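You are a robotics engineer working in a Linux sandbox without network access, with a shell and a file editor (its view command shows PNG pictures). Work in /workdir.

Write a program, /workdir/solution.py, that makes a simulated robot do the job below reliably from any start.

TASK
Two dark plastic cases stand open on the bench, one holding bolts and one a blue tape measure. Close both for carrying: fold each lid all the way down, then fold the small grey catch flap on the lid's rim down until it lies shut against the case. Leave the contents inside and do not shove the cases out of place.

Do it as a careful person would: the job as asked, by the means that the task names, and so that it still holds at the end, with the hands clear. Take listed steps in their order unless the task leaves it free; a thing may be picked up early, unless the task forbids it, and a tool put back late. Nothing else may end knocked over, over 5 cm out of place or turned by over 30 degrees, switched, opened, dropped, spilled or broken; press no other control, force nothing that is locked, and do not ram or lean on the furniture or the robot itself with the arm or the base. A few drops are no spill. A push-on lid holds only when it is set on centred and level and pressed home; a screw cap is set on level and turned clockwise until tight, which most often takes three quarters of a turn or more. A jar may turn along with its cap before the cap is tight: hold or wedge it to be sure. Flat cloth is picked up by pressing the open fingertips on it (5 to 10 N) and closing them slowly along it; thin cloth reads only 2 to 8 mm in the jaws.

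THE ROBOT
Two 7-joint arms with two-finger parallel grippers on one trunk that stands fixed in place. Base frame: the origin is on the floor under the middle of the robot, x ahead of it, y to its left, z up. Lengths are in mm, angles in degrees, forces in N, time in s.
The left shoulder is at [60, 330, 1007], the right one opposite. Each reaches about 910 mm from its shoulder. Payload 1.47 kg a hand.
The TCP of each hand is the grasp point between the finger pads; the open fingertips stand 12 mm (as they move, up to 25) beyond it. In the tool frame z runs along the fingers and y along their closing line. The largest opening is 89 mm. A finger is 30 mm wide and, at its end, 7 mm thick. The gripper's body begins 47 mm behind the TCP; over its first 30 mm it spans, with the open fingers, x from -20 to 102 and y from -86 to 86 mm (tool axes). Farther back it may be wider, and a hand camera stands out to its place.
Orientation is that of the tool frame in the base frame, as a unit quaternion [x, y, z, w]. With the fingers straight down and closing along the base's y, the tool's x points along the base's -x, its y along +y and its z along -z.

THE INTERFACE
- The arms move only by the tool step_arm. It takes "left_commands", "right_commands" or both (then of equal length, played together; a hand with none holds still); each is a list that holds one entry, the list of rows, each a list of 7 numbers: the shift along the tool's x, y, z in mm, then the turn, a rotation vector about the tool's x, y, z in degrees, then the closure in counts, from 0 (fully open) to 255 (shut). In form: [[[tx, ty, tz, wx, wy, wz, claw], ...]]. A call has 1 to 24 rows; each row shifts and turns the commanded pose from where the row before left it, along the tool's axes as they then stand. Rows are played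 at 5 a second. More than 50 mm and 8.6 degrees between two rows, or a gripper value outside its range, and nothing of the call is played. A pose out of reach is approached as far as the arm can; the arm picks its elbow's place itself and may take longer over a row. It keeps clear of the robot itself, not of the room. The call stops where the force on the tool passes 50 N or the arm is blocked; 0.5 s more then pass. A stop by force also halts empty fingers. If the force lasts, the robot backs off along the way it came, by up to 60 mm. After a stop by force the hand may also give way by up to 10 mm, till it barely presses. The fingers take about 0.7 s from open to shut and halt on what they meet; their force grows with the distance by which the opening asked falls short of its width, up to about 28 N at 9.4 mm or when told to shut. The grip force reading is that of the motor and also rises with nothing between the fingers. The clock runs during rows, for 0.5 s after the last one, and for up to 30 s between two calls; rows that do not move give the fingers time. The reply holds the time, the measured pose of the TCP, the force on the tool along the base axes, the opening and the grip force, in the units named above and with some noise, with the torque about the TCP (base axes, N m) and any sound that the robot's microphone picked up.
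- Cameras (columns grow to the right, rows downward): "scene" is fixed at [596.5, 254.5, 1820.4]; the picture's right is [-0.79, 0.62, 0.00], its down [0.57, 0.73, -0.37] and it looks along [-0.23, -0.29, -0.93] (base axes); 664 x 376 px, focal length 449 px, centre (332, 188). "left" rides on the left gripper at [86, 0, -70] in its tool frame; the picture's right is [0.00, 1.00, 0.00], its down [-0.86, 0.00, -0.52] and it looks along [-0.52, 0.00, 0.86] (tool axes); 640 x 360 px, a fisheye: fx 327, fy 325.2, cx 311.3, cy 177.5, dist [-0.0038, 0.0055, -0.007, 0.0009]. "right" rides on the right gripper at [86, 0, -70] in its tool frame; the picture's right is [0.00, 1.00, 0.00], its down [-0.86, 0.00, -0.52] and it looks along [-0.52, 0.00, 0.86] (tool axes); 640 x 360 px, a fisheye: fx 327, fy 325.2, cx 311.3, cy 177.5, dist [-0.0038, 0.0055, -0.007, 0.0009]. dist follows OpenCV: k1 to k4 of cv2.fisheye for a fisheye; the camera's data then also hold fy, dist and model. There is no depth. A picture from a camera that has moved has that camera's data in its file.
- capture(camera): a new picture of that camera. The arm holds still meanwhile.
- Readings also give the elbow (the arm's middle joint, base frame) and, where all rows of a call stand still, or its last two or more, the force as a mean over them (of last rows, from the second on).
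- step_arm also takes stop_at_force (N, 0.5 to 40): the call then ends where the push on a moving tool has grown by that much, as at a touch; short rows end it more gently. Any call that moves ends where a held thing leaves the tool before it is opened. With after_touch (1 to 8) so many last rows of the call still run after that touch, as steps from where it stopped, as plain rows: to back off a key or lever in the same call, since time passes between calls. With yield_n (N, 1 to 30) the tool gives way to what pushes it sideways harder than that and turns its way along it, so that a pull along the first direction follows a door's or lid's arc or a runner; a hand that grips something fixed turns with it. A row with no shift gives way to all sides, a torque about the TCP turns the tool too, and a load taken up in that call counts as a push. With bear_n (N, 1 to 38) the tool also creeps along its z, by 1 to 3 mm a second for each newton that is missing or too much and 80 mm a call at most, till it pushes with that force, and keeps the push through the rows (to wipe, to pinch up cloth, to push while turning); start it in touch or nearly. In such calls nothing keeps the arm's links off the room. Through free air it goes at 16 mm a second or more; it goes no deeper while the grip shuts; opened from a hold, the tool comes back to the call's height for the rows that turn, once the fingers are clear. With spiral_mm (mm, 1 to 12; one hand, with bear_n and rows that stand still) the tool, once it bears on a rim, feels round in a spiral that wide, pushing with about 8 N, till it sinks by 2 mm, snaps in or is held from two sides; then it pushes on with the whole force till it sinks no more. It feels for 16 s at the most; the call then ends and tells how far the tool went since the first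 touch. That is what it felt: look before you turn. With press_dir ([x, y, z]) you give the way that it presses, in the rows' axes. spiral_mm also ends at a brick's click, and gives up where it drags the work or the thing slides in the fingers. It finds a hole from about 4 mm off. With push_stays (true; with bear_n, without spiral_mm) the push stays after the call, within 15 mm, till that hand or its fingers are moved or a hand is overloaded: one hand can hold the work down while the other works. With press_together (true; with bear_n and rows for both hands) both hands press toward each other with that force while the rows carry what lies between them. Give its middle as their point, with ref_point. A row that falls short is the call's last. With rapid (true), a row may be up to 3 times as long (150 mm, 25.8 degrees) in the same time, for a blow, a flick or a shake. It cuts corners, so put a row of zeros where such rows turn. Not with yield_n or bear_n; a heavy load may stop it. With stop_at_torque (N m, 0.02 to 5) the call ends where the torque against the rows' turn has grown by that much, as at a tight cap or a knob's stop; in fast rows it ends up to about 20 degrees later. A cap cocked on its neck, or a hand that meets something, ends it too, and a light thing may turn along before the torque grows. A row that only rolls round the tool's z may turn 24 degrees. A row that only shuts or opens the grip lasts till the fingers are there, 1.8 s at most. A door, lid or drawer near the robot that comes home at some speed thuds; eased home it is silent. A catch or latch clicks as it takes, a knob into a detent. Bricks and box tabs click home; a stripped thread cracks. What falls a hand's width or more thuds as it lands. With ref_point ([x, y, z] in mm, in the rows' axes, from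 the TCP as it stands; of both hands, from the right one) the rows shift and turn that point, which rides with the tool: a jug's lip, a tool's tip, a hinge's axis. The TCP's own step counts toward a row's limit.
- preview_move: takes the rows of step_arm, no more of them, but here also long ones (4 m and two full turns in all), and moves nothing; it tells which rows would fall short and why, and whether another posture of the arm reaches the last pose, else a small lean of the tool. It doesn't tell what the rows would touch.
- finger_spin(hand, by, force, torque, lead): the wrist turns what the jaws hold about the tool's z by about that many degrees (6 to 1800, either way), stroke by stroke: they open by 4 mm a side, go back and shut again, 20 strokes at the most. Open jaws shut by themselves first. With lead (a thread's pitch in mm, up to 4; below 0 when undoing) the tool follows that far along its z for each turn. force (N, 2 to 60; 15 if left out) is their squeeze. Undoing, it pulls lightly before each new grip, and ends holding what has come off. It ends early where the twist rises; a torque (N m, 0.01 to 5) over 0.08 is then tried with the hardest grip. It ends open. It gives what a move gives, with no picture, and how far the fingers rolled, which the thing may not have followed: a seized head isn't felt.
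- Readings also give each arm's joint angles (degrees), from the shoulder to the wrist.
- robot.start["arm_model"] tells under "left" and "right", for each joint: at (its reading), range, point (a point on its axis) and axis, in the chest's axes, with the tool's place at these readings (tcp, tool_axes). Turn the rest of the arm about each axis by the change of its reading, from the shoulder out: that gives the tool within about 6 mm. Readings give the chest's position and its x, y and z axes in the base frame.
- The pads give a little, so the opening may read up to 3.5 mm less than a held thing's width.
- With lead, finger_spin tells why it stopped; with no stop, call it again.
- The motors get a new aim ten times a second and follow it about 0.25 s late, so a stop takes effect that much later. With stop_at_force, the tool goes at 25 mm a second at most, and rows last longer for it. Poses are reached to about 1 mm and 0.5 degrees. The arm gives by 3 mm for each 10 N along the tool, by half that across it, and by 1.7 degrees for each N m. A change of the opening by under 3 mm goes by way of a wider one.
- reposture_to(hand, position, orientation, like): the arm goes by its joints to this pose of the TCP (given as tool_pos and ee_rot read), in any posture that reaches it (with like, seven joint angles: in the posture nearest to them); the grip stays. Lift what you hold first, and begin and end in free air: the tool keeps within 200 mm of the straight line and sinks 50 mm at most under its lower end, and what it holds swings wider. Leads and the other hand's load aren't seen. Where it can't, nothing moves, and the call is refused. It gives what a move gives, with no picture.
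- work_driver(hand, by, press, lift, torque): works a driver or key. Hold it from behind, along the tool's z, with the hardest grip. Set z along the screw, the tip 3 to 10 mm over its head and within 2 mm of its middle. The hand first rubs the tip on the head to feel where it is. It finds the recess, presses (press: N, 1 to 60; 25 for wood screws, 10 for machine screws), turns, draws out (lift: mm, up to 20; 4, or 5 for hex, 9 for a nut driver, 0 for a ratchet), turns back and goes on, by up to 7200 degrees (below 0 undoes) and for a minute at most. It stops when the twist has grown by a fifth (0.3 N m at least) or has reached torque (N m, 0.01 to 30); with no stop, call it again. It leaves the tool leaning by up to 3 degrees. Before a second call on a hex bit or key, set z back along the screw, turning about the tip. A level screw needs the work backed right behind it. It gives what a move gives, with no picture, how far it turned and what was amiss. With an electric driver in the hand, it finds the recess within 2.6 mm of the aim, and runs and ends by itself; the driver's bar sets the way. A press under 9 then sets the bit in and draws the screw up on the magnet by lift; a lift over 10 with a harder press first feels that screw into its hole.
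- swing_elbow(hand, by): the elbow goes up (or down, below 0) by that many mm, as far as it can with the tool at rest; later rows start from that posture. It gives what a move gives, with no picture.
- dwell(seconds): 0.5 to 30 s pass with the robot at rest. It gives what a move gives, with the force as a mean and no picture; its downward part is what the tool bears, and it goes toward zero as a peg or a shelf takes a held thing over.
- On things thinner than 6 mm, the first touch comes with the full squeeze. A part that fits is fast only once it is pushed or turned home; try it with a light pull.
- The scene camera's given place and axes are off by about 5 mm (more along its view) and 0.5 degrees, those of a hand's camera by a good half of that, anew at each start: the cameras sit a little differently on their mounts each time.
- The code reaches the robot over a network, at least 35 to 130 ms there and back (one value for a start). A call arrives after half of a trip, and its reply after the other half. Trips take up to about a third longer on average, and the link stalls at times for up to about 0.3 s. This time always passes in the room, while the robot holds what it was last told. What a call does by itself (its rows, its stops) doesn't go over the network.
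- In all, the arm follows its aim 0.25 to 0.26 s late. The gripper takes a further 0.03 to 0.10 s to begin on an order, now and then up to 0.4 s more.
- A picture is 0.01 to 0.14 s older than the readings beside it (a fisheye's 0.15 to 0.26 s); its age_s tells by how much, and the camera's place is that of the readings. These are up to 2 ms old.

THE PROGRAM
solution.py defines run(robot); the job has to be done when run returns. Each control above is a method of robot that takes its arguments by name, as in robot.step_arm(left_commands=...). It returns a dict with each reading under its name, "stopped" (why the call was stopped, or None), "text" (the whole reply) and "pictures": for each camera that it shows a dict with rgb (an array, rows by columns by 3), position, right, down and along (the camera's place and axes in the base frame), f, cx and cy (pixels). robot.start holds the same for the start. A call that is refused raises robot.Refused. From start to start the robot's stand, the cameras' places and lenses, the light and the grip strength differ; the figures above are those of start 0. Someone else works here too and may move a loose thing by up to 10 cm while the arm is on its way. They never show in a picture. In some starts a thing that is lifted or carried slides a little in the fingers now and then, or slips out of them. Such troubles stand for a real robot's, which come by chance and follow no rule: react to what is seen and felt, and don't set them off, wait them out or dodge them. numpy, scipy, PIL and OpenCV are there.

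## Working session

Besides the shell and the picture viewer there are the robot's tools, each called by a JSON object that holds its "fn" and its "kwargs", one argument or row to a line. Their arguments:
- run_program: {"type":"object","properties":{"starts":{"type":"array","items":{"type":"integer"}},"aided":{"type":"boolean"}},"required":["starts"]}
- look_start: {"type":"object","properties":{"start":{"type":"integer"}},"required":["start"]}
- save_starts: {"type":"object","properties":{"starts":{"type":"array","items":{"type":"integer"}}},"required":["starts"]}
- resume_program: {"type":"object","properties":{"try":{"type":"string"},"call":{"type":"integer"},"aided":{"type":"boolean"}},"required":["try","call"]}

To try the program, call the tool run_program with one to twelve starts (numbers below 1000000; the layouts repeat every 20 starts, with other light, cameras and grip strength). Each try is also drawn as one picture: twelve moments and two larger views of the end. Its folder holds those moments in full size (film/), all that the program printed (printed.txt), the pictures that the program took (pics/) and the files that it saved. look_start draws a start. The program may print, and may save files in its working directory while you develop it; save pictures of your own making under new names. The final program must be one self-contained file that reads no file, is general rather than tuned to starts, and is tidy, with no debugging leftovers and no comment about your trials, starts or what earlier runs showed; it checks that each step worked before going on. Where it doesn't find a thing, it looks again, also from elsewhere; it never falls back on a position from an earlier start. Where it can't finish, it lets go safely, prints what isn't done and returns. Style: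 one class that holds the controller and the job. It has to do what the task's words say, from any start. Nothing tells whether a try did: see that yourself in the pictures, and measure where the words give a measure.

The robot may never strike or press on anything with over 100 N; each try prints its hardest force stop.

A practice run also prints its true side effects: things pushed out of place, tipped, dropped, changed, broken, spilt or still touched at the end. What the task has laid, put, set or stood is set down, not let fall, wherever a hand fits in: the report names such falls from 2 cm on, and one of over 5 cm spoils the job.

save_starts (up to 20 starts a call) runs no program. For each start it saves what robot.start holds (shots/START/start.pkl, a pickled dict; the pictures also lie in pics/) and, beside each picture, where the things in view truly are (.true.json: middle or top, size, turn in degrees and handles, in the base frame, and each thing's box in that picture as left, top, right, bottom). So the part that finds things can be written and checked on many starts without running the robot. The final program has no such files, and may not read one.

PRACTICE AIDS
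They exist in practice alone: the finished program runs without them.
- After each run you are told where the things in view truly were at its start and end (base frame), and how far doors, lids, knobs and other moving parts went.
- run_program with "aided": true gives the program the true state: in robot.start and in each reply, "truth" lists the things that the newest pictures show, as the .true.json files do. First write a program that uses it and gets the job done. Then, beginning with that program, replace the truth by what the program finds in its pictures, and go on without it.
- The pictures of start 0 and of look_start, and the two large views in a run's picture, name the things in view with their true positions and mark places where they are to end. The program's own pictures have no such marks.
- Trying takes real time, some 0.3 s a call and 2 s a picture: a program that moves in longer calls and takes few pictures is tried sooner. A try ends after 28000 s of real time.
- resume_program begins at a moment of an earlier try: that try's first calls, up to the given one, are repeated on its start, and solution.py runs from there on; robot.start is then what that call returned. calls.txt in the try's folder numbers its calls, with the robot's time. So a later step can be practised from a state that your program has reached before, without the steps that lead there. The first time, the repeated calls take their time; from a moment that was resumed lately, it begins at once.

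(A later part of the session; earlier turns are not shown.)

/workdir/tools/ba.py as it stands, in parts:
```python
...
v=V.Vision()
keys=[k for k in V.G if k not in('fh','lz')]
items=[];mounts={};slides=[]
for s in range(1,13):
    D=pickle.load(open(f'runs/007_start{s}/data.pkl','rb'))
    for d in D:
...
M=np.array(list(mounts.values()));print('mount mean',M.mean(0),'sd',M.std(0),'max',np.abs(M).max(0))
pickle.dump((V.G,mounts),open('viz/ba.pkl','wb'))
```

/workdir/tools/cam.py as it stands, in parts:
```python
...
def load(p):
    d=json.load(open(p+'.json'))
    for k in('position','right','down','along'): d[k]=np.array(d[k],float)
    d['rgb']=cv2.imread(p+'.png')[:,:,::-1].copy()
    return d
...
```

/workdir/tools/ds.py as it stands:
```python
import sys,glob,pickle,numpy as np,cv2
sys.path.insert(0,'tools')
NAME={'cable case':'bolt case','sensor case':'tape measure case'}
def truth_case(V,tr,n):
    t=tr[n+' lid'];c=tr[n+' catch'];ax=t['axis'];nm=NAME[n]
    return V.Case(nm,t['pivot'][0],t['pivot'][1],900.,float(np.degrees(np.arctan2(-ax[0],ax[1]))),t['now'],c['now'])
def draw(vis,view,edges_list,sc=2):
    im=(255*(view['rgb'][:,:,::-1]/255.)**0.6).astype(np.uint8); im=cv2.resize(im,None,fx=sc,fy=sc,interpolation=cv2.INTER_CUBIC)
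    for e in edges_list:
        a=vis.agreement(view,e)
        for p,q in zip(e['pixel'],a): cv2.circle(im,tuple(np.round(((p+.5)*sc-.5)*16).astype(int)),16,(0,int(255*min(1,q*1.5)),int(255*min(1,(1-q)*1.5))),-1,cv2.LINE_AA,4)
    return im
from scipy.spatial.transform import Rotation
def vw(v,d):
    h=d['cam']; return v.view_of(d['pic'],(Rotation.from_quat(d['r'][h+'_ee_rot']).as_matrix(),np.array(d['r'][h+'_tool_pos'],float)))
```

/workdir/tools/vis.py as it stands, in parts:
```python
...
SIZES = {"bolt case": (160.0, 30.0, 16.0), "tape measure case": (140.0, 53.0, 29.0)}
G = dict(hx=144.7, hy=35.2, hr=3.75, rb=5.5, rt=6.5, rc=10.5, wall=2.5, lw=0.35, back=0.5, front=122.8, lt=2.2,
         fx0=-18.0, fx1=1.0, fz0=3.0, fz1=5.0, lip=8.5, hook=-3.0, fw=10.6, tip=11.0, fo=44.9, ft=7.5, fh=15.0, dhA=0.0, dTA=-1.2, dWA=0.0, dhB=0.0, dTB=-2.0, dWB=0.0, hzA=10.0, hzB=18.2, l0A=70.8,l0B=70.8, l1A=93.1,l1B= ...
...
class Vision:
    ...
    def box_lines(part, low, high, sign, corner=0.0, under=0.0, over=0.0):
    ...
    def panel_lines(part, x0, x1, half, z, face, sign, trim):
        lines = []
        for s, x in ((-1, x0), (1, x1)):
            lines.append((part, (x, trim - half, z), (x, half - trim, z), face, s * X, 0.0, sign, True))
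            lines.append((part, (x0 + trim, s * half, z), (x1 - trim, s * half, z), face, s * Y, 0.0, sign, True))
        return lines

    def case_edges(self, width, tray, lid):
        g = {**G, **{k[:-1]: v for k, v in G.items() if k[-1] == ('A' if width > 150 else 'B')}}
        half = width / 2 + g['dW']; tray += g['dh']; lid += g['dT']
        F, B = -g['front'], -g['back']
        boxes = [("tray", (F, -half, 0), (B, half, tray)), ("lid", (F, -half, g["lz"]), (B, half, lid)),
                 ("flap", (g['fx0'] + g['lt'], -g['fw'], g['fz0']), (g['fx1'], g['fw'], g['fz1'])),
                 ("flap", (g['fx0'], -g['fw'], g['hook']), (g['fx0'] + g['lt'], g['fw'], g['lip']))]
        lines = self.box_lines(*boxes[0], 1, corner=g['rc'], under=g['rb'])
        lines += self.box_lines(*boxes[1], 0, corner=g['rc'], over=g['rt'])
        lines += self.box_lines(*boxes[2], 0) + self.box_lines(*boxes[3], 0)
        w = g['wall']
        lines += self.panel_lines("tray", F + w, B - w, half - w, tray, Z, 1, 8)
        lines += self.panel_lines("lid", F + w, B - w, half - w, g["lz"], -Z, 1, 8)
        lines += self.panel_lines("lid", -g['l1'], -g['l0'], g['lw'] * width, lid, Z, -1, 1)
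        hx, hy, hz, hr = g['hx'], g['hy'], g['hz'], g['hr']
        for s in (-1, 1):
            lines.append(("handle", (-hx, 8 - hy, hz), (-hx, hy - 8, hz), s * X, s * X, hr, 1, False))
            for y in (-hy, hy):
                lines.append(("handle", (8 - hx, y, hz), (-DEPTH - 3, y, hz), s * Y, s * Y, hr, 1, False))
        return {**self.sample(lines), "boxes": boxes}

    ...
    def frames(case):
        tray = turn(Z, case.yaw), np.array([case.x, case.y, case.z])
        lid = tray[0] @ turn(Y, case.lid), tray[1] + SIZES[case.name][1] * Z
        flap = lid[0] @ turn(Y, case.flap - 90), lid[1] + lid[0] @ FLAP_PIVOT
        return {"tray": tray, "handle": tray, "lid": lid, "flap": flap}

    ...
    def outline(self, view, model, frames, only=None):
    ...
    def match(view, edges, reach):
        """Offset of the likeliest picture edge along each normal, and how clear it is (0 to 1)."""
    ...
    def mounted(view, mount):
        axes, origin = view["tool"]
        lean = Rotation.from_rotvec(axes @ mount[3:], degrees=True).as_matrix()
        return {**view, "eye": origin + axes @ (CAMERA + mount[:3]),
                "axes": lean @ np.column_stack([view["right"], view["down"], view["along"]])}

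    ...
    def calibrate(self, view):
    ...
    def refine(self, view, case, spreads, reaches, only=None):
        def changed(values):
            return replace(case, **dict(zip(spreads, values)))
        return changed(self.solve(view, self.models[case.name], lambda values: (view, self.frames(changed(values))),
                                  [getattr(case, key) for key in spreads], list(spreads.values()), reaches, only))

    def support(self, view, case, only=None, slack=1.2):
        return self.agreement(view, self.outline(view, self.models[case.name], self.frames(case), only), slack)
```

View /workdir/viz/a.png

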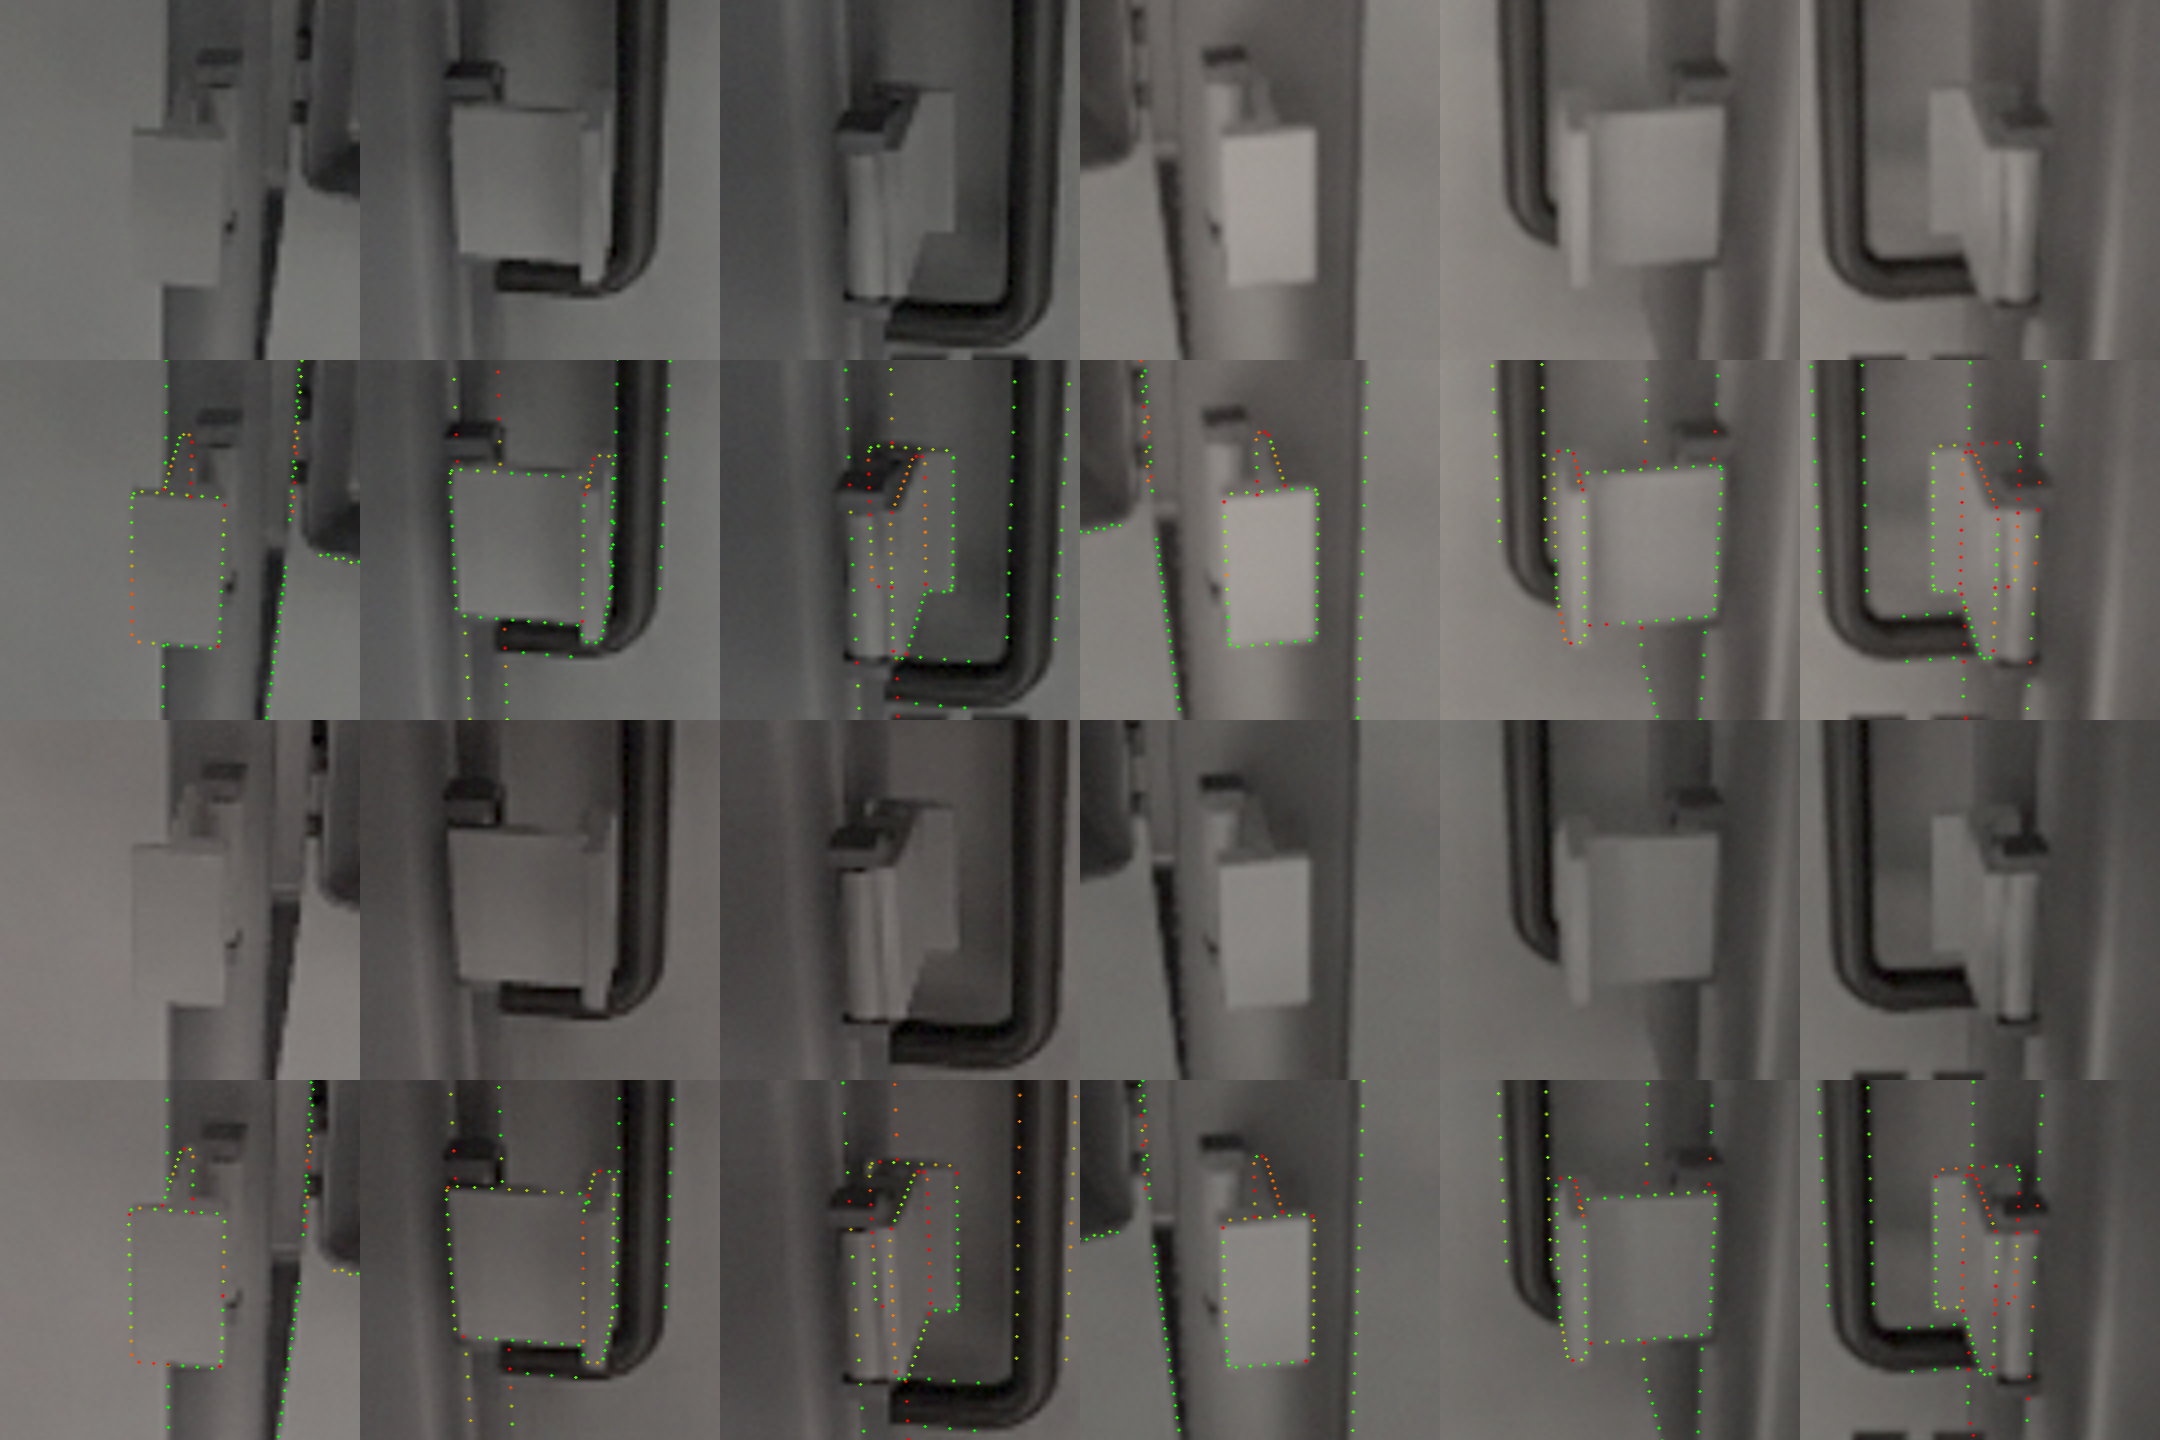

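```bash
cd /workdir && sed -i "s/('fh','lz')/('fh','lz','dhA','dhB','wall')/" tools/ba.py && python tools/ba.py | tail -3
cat > tools/t9.py <<'EOF'
from ds import *
import vis as V, time
from dataclasses import replace
np.set_printoptions(precision=2,suppress=True,linewidth=200)
G,mounts=pickle.load(open('viz/ba.pkl','rb')); V.G.update(G)
v=V.Vision(); rng=np.random.default_rng(0); E={}
for s in range(1,13):
  D=pickle.load(open(f'runs/007_start{s}/data.pkl','rb')); M={}
  for d in D:
    h=d['cam'];w=vw(v,d)
    if d['tag'].endswith('front'):
        M[h],q=v.calibrate(w); E.setdefault('mount',[]).append(np.r_[M[h]-mounts[s,h][:6],q])
    if h not in M: continue
    w=v.mounted(w,M[h])
    c=truth_case(V,d['truth'],' '.join(d['tag'].split()[:2]))
    g=replace(c,x=c.x+rng.normal()*2,y=c.y+rng.normal()*2,yaw=c.yaw+rng.normal(),lid=c.lid+rng.normal()*1.5)
    e=v.refine(w,g,dict(x=10,y=10,z=2,yaw=5,lid=5),(12,8,5,3,2))
    K=lambda c:(lambda f:f['flap'][1])(v.frames(c))
    E.setdefault(d['tag'],[]).append(np.r_[K(e)-K(c),e.z-c.z,e.yaw-c.yaw,e.lid-c.lid,v.support(w,e).mean()])
for k,e in E.items():
    e=np.array(e); print(k.ljust(24),'mean',e.mean(0),'max',np.abs(e[:,:-1]).max(0),'minsup',e[:,-1].min().round(2))
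EOF
python tools/t9.py
```

```text
6 0.729
{'hx': 144.62, 'hy': 35.18, 'hr': 3.77, 'rb': 5.57, 'rt': 6.44, 'rc': 10.51, 'wall': 2.5, 'lw': 0.35, 'back': 0.64, 'front': 122.8, 'lt': 2.3, 'fx0': -17.96, 'fx1': 1.36, 'fz0': 3.34, 'fz1': 4.84, 'lip': 8.41, 'hook': -2.84, 'fw': 10.59, 'tip': 11.11, 'fo': 44.96, 'ft': 7.57, 'fh': 15.0, 'dhA': 0.0, 'dTA': -1.12, 'dWA': 0.2, 'dhB': 0.0, 'dTB': -2.15, 'dWB': 0.3, 'hzA': 9.94, 'hzB': 18.17, 'l0A': 70.91, 'l0B': 70.7, 'l1A': 93.21, 'l1B': 93.07, 'lz': 0.0}
mount mean [ 0.6  -0.19 -0.09 -0.04 -0.08 -0.02  0.37 -0.19  0.  ] sd [1.87 2.11 2.09 0.15 0.18 0.17 0.16 0.25 0.12] max [3.95 5.82 4.72 0.38 0.45 0.4  0.69 0.67 0.37]
mount                    mean [-0.12  0.05 -0.12  0.04  0.08 -0.01  0.87] max [0.67 1.15 0.66 0.37 0.45 0.35] minsup 0.8
cable case front         mean [-2.35 -0.2   2.5   2.8   0.1  -0.6   0.66] max [4.23 1.4  3.6  4.03 0.36 0.91] minsup 0.65
cable case hover open    mean [-0.65 -0.35 -0.55 -0.2   0.02 -0.63  0.61] max [9.37 2.96 7.16 6.76 0.31 4.5 ] minsup 0.5
cable case hover         mean [-0.38  0.09 -1.87 -1.64  0.07 -0.39  0.58] max [6.79 3.02 6.8  6.9  0.37 3.77] minsup 0.48
cable case shut open     mean [ 0.33 -0.51 -0.14 -0.38  0.16  0.11  0.78] max [0.72 4.65 0.49 1.63 0.4  0.66] minsup 0.64
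cable case shut          mean [ 0.36 -0.27  0.03 -0.2   0.23  0.1   0.77] max [0.67 0.94 0.55 0.95 0.46 0.27] minsup 0.72
cable case done          mean [ 0.84 -0.08 -0.06 -0.83  0.21  0.35  0.66] max [5.59 1.33 0.84 4.96 0.49 2.66] minsup 0.37
cable case park          mean [-0.75 -0.57 -0.65 -0.67  0.2   0.01  0.84] max [3.07 3.38 1.54 1.62 0.55 0.38] minsup 0.78
sensor case front        mean [ 1.3  -0.38 -0.48 -0.72 -0.05  0.51  0.67] max [5.16 2.34 2.2  2.75 0.41 1.2 ] minsup 0.65
sensor case hover open   mean [-0.13  0.1  -0.14 -0.03 -0.04 -0.19  0.71] max [6.42 1.26 1.53 0.86 0.47 3.38] minsup 0.62
sensor case hover        mean [-0.03  0.2   0.08  0.12 -0.08 -0.07  0.73] max [0.69 1.42 0.75 0.66 0.41 0.3 ] minsup 0.71
sensor case shut open    mean [ 0.49 -0.07 -0.14 -0.04 -0.07 -0.05  0.85] max [0.86 0.43 0.54 1.16 0.41 0.39] minsup 0.82
sensor case shut         mean [ 0.43  0.18 -0.19 -0.13 -0.05 -0.03  0.79] max [1.26 0.78 0.52 1.21 0.4  0.42] minsup 0.76
sensor case done         mean [ 0.27  0.22  0.05  0.03 -0.07  0.01  0.73] max [0.88 0.74 0.52 0.94 0.38 0.42] minsup 0.7
sensor case park         mean [-0.28 -0.92 -1.05 -0.56 -0.11 -0.22  0.84] max [2.74 3.37 2.24 1.73 0.38 0.42] minsup 0.8
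```

```bash
cd /workdir && cat > tools/t10.py <<'EOF'
from ds import *
import vis as V, time
from dataclasses import replace
np.set_printoptions(precision=1,suppress=True,linewidth=200)
G,mounts=pickle.load(open('viz/ba.pkl','rb')); V.G.update(G)
v=V.Vision(); S={}
for s in range(1,13):
  D=pickle.load(open(f'runs/007_start{s}/data.pkl','rb'))
  for d in D:
    if not d['tag'].endswith(('front','hover open','shut open')): continue
    h=d['cam'];m=mounts[s,h];w=v.mounted(vw(v,d),m[:6])
    c=truth_case(V,d['truth'],' '.join(d['tag'].split()[:2]));c=replace(c,x=c.x+m[6],y=c.y+m[7],z=c.z+m[8])
    M=v.models[c.name];e=v.outline(w,M,v.frames(c))
    op,cp=v.match(w,{**e,'sign':0*e['sign']+1},3);on,cn=v.match(w,{**e,'sign':0*e['sign']-1},3)
    for k,i in enumerate(e['index']):
        if M['part'][i] in('flap','handle'): continue
        p=M['point'][i]*(1-np.abs(M['tangent'][i]))
        S.setdefault(d['tag'],{}).setdefault((M['part'][i],tuple(p.round().astype(int).tolist()),'xyz'[np.abs(M['tangent'][i]).argmax()],int(M['sign'][i]),bool(M['drawn'][i])),[]).append((op[k],cp[k],on[k],cn[k]))
for t,L in S.items():
    print(t)
    for k,a in L.items():
        a=np.array(a)
        if len(a)<60: continue
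        f=lambda o,c:f'{c.mean():.2f}@{(o*c).sum()/(c.sum()+1e-9):+.1f}'
        print('  ',k[0],k[1],k[2],k[3],'D' if k[4] else '',len(a)//12,' +',f(a[:,0],a[:,1]),' -',f(a[:,2],a[:,3]))
EOF
python tools/t10.py
```

```text
cable case front
   tray (0, -80, 30) x 1  25  + 0.97@-1.3  - 0.00@+3.1
   tray (0, 80, 30) x 1  25  + 0.99@-1.5  - 0.00@+3.1
   tray (-117, 0, 6) y 1  35  + 0.81@+0.1  - 0.38@-3.1
   tray (-1, 0, 30) y 1  35  + 0.95@+1.2  - 0.65@-2.3
   tray (-112, -70, 0) z 1  6  + 0.93@-0.1  - 0.00@+0.0
   tray (-112, 70, 0) z 1  6  + 0.91@-0.5  - 0.00@+0.0
   lid (0, -80, 0) x 0  25  + 0.99@-0.7  - 0.02@+3.1
   lid (0, 80, 0) x 0  25  + 0.99@-0.8  - 0.01@+3.1
   lid (-116, 0, 8) y 0  30  + 0.88@+0.5  - 0.06@-1.0
   lid (-1, 0, 0) y 0  35  + 0.54@+2.6  - 0.95@-0.9
   tray (-120, 0, 30) y 1 D 35  + 0.99@+0.1  - 0.78@+2.7
   tray (0, -78, 30) x 1 D 25  + 0.97@+0.5  - 0.00@-2.8
   tray (-3, 0, 30) y 1 D 35  + 0.88@+1.3  - 0.68@-0.8
   tray (0, 78, 30) x 1 D 25  + 0.99@+0.5  - 0.00@+0.0
   lid (-120, 0, 0) y 1 D 35  + 0.99@+0.5  - 0.12@-0.0
   lid (0, -78, 0) x 1 D 25  + 0.99@+1.3  - 0.04@-3.0
   lid (-3, 0, 0) y 1 D 35  + 0.35@+3.0  - 0.94@-0.5
   lid (0, 78, 0) x 1 D 25  + 0.99@+1.2  - 0.01@-3.4
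cable case hover open
   tray (0, -75, 6) x 1  25  + 0.68@-2.5  - 0.78@-0.9
   tray (0, 80, 30) x 1  25  + 0.99@-2.0  - 0.00@+2.3
   tray (-123, 0, 30) y 1  35  + 0.95@-2.6  - 0.18@+0.1
   tray (-1, 0, 30) y 1  35  + 0.93@+0.9  - 0.72@-2.9
   tray (-11, -70, 0) z 1  6  + 0.86@-0.9  - 0.12@-0.3
   lid (0, 80, 0) x 0  25  + 0.99@-0.4  - 0.25@-3.2
   lid (-116, 0, 8) y 0  28  + 0.97@+0.2  - 0.47@-3.2
   lid (-1, 0, 0) y 0  35  + 0.32@+3.0  - 0.93@-0.4
   tray (-120, 0, 30) y 1 D 35  + 0.99@-0.1  - 0.17@+2.8
   tray (0, -78, 30) x 1 D 25  + 0.95@+0.1  - 0.82@+0.7
   tray (-3, 0, 30) y 1 D 35  + 0.79@-0.9  - 0.84@-0.4
   tray (0, 78, 30) x 1 D 25  + 0.99@+0.2  - 0.00@+0.0
cable case shut open
   tray (0, -75, 6) x 1  25  + 0.45@-2.0  - 0.61@-0.1
   tray (-117, 0, 6) y 1  28  + 0.67@-0.7  - 0.11@-2.2
   tray (-112, 70, 0) z 1  5  + 0.96@+0.1  - 0.28@-2.9
   lid (0, 74, 8) x 0  12  + 0.98@+1.0  - 0.01@-2.7
   lid (-7, 0, 8) y 0  35  + 0.98@-0.5  - 0.01@+0.6
   lid (-93, 0, 15) y -1 D 28  + 0.08@+2.3  - 0.99@+0.2
   lid (0, -56, 15) x -1 D 5  + 0.12@+1.9  - 0.99@-0.3
   lid (-71, 0, 15) y -1 D 28  + 0.06@+2.6  - 0.99@-0.2
   lid (0, 56, 15) x -1 D 5  + 0.05@+2.1  - 0.99@+0.1
sensor case front
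   tray (0, -70, 53) x 1  25  + 0.99@-1.4  - 0.00@+3.2
   tray (0, 70, 53) x 1  25  + 0.99@-1.2  - 0.01@+3.1
   tray (-117, 0, 6) y 1  30  + 0.80@+0.0  - 0.00@+0.7
   tray (-1, 0, 53) y 1  30  + 0.95@+1.0  - 0.41@-0.5
   tray (-112, -60, 0) z 1  12  + 0.93@-0.5  - 0.00@+0.0
   tray (-112, 60, 0) z 1  12  + 0.97@-0.3  - 0.00@-0.0
   lid (0, -70, 0) x 0  25  + 1.00@-0.8  - 0.02@+3.1
   lid (0, 70, 0) x 0  25  + 0.99@-0.9  - 0.02@+2.6
   lid (-116, 0, 20) y 0  24  + 0.76@+0.5  - 0.33@-1.7
   lid (-1, 0, 0) y 0  30  + 0.41@+1.1  - 0.94@-1.1
   lid (-112, -60, 0) z 0  5  + 0.99@-0.0  - 0.33@-2.9
   lid (-112, 60, 0) z 0  5  + 0.12@-0.3  - 0.90@+0.8
   tray (-120, 0, 53) y 1 D 30  + 0.99@+0.2  - 0.56@+2.8
   tray (0, -68, 53) x 1 D 25  + 0.99@+0.7  - 0.00@+0.0
   tray (-3, 0, 53) y 1 D 30  + 0.94@-1.0  - 0.41@+1.0
   tray (0, 68, 53) x 1 D 25  + 0.99@+0.8  - 0.02@-3.4
   lid (-120, 0, 0) y 1 D 30  + 1.00@+0.4  - 0.16@-2.4
   lid (0, -68, 0) x 1 D 25  + 1.00@+1.3  - 0.03@-3.2
   lid (-3, 0, 0) y 1 D 30  + 0.39@+1.8  - 0.88@-0.8
   lid (0, 68, 0) x 1 D 25  + 0.99@+1.3  - 0.03@-2.4
sensor case hover open
   tray (0, -70, 53) x 1  25  + 0.99@-2.1  - 0.00@+2.6
   tray (0, 65, 6) x 1  25  + 0.97@-0.5  - 0.49@-3.4
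   tray (-123, 0, 53) y 1  30  + 0.98@-2.4  - 0.11@+1.0
   tray (-1, 0, 53) y 1  30  + 0.91@+0.4  - 0.46@-3.1
   tray (-11, 60, 0) z 1  12  + 0.98@+0.1  - 0.07@-2.5
   lid (0, -70, 0) x 0  25  + 0.99@+0.1  - 0.33@-3.1
   lid (0, 64, 20) x 0  5  + 0.98@+0.8  - 0.07@-3.3
   lid (-116, 0, 20) y 0  30  + 0.98@-0.3  - 0.40@-3.1
   lid (-1, 0, 0) y 0  30  + 0.07@+2.1  - 0.89@-0.0
   lid (-112, -60, 0) z 0  5  + 0.98@-0.1  - 0.46@-3.2
   lid (-11, 60, 0) z 0  5  + 0.91@+0.1  - 0.00@+3.7
   tray (-120, 0, 53) y 1 D 30  + 0.99@-0.0  - 0.08@+3.0
   tray (0, -68, 53) x 1 D 25  + 0.99@+0.2  - 0.00@+0.0
   tray (-3, 0, 53) y 1 D 30  + 0.85@+0.8  - 0.76@-0.8
   tray (0, 68, 53) x 1 D 25  + 0.99@-0.2  - 0.67@+2.6
sensor case shut open
   tray (0, 65, 6) x 1  25  + 0.85@-0.1  - 0.01@+3.2
   tray (-117, 0, 6) y 1  22  + 0.69@-0.6  - 0.02@+2.7
   tray (-112, -60, 0) z 1  11  + 0.97@-0.0  - 0.12@-3.1
   tray (-11, 60, 0) z 1  11  + 0.96@-0.3  - 0.32@-2.9
   lid (0, -64, 20) x 0  11  + 0.85@+0.7  - 0.13@+2.0
   lid (-7, 0, 20) y 0  30  + 0.99@+0.1  - 0.02@-1.6
   lid (-112, -60, 0) z 0  5  + 0.93@-0.5  - 0.00@+0.0
   lid (-11, 60, 0) z 0  5  + 0.97@-0.5  - 0.00@+3.2
   lid (-93, 0, 27) y -1 D 24  + 0.07@+3.0  - 0.99@-0.1
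   lid (-71, 0, 27) y -1 D 18  + 0.02@+0.4  - 0.99@+0.1
   lid (0, 49, 27) x -1 D 5  + 0.07@+2.9  - 0.99@-0.5
```

```bash
cd /workdir && python - <<'EOF'
s=open('tools/vis.py').read()
old=s[s.index("        lines = self.box_lines(*boxes[0], 1"):s.index("        lines += self.panel_lines(\"lid\", -g['l1']")]
new='''        lines = [l for l in self.box_lines(*boxes[0], 1, corner=g['rc'], under=g['rb']) if l[4][2] <= 0]
        lines += [l for l in self.box_lines(*boxes[1], 0, corner=g['rc'], over=g['rt']) if l[4][2] >= 0 or l[3][1]]
        lines += self.box_lines(*boxes[2], 0) + self.box_lines(*boxes[3], 0)
        w = g['wall']
        lines += [l for l in self.panel_lines("tray", F + w, B - w, half - w, tray, Z, 1, 8) if l[4][0] <= 0]
        w = g['wl']
        lines += self.panel_lines("lid", F + w, B - w, half - w, g["lz"], -Z, 1, 8)[:1]
'''
s=s.replace(old,new).replace("wall=2.5,","wall=2.5, wl=2.5,")
open('tools/vis.py','w').write(s)
EOF
sed -i "s/('fh','lz','dhA','dhB','wall')/('fh','lz','dhA','dhB')/" tools/ba.py && python tools/ba.py | tail -3; python tools/t9.py
```

```text
6 0.767
{'hx': 144.25, 'hy': 35.12, 'hr': 3.78, 'rb': 2.08, 'rt': 3.84, 'rc': 8.81, 'wall': 1.52, 'wl': 0.38, 'lw': 0.35, 'back': 1.8, 'front': 121.48, 'lt': 2.28, 'fx0': -17.73, 'fx1': 1.61, 'fz0': 3.41, 'fz1': 4.94, 'lip': 8.73, 'hook': -2.47, 'fw': 10.56, 'tip': 11.16, 'fo': 44.94, 'ft': 7.56, 'fh': 15.0, 'dhA': 0.0, 'dTA': -0.92, 'dWA': -0.7, 'dhB': 0.0, 'dTB': -2.16, 'dWB': -0.27, 'hzA': 9.9, 'hzB': 18.17, 'l0A': 70.78, 'l0B': 70.41, 'l1A': 93.03, 'l1B': 92.8, 'lz': 0.0}
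mount mean [ 0.58 -0.25  0.03 -0.06 -0.11 -0.03  0.14 -0.12 -0.01] sd [1.87 2.1  2.09 0.16 0.18 0.16 0.18 0.27 0.12] max [3.94 5.72 4.58 0.47 0.48 0.33 0.47 0.67 0.33]
mount                    mean [-0.14  0.11 -0.15  0.06  0.1   0.01  0.87] max [0.69 1.18 0.7  0.45 0.48 0.31] minsup 0.8
cable case front         mean [-0.28 -0.26  0.12  0.09  0.01  0.07  0.85] max [1.57 1.58 1.38 1.41 0.12 0.32] minsup 0.84
cable case hover open    mean [-1.28 -0.99  0.28  0.69 -0.09 -0.75  0.73] max [9.75 4.37 4.91 5.62 0.41 4.51] minsup 0.61
cable case hover         mean [-1.42 -0.68 -0.12  0.26 -0.07 -0.7   0.74] max [6.86 1.82 2.26 0.58 0.25 3.66] minsup 0.59
cable case shut open     mean [-0.01 -0.28 -0.06 -0.8   0.2   0.34  0.79] max [0.52 0.83 0.34 2.06 0.42 0.89] minsup 0.71
cable case shut          mean [ 0.06 -0.38  0.06 -0.63  0.16  0.32  0.77] max [0.38 1.19 0.59 1.31 0.37 0.51] minsup 0.71
cable case done          mean [ 0.4   0.08 -0.31 -1.17  0.01  0.4   0.67] max [3.72 3.81 2.48 4.06 1.9  0.72] minsup 0.34
cable case park          mean [-0.9  -0.43 -0.87 -0.66  0.26 -0.1   0.84] max [3.5  3.37 1.59 1.5  0.6  0.41] minsup 0.78
sensor case front        mean [-0.32 -0.36  0.29  0.25 -0.04  0.09  0.86] max [1.61 2.57 1.2  1.17 0.18 0.24] minsup 0.82
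sensor case hover open   mean [-0.61  0.24 -0.11  0.05  0.01 -0.24  0.85] max [8.72 1.46 2.31 0.69 0.6  4.29] minsup 0.68
sensor case hover        mean [-0.31  0.35  0.15  0.17  0.01 -0.03  0.88] max [0.95 1.56 0.68 0.65 0.29 0.33] minsup 0.85
sensor case shut open    mean [ 0.09  0.21  0.05 -0.28  0.01  0.15  0.83] max [0.57 0.8  0.58 1.44 0.38 0.61] minsup 0.8
sensor case shut         mean [ 0.09  0.26 -0.15 -0.43  0.04  0.13  0.78] max [0.92 1.14 0.46 1.55 0.73 0.61] minsup 0.67
sensor case done         mean [-0.06  0.17  0.54 -0.33 -0.01  0.4   0.72] max [1.   1.05 4.23 1.91 0.7  2.82] minsup 0.5
sensor case park         mean [-0.3  -0.91 -1.47 -0.63 -0.05 -0.38  0.82] max [3.17 3.56 2.45 1.89 0.39 0.76] minsup 0.77
```

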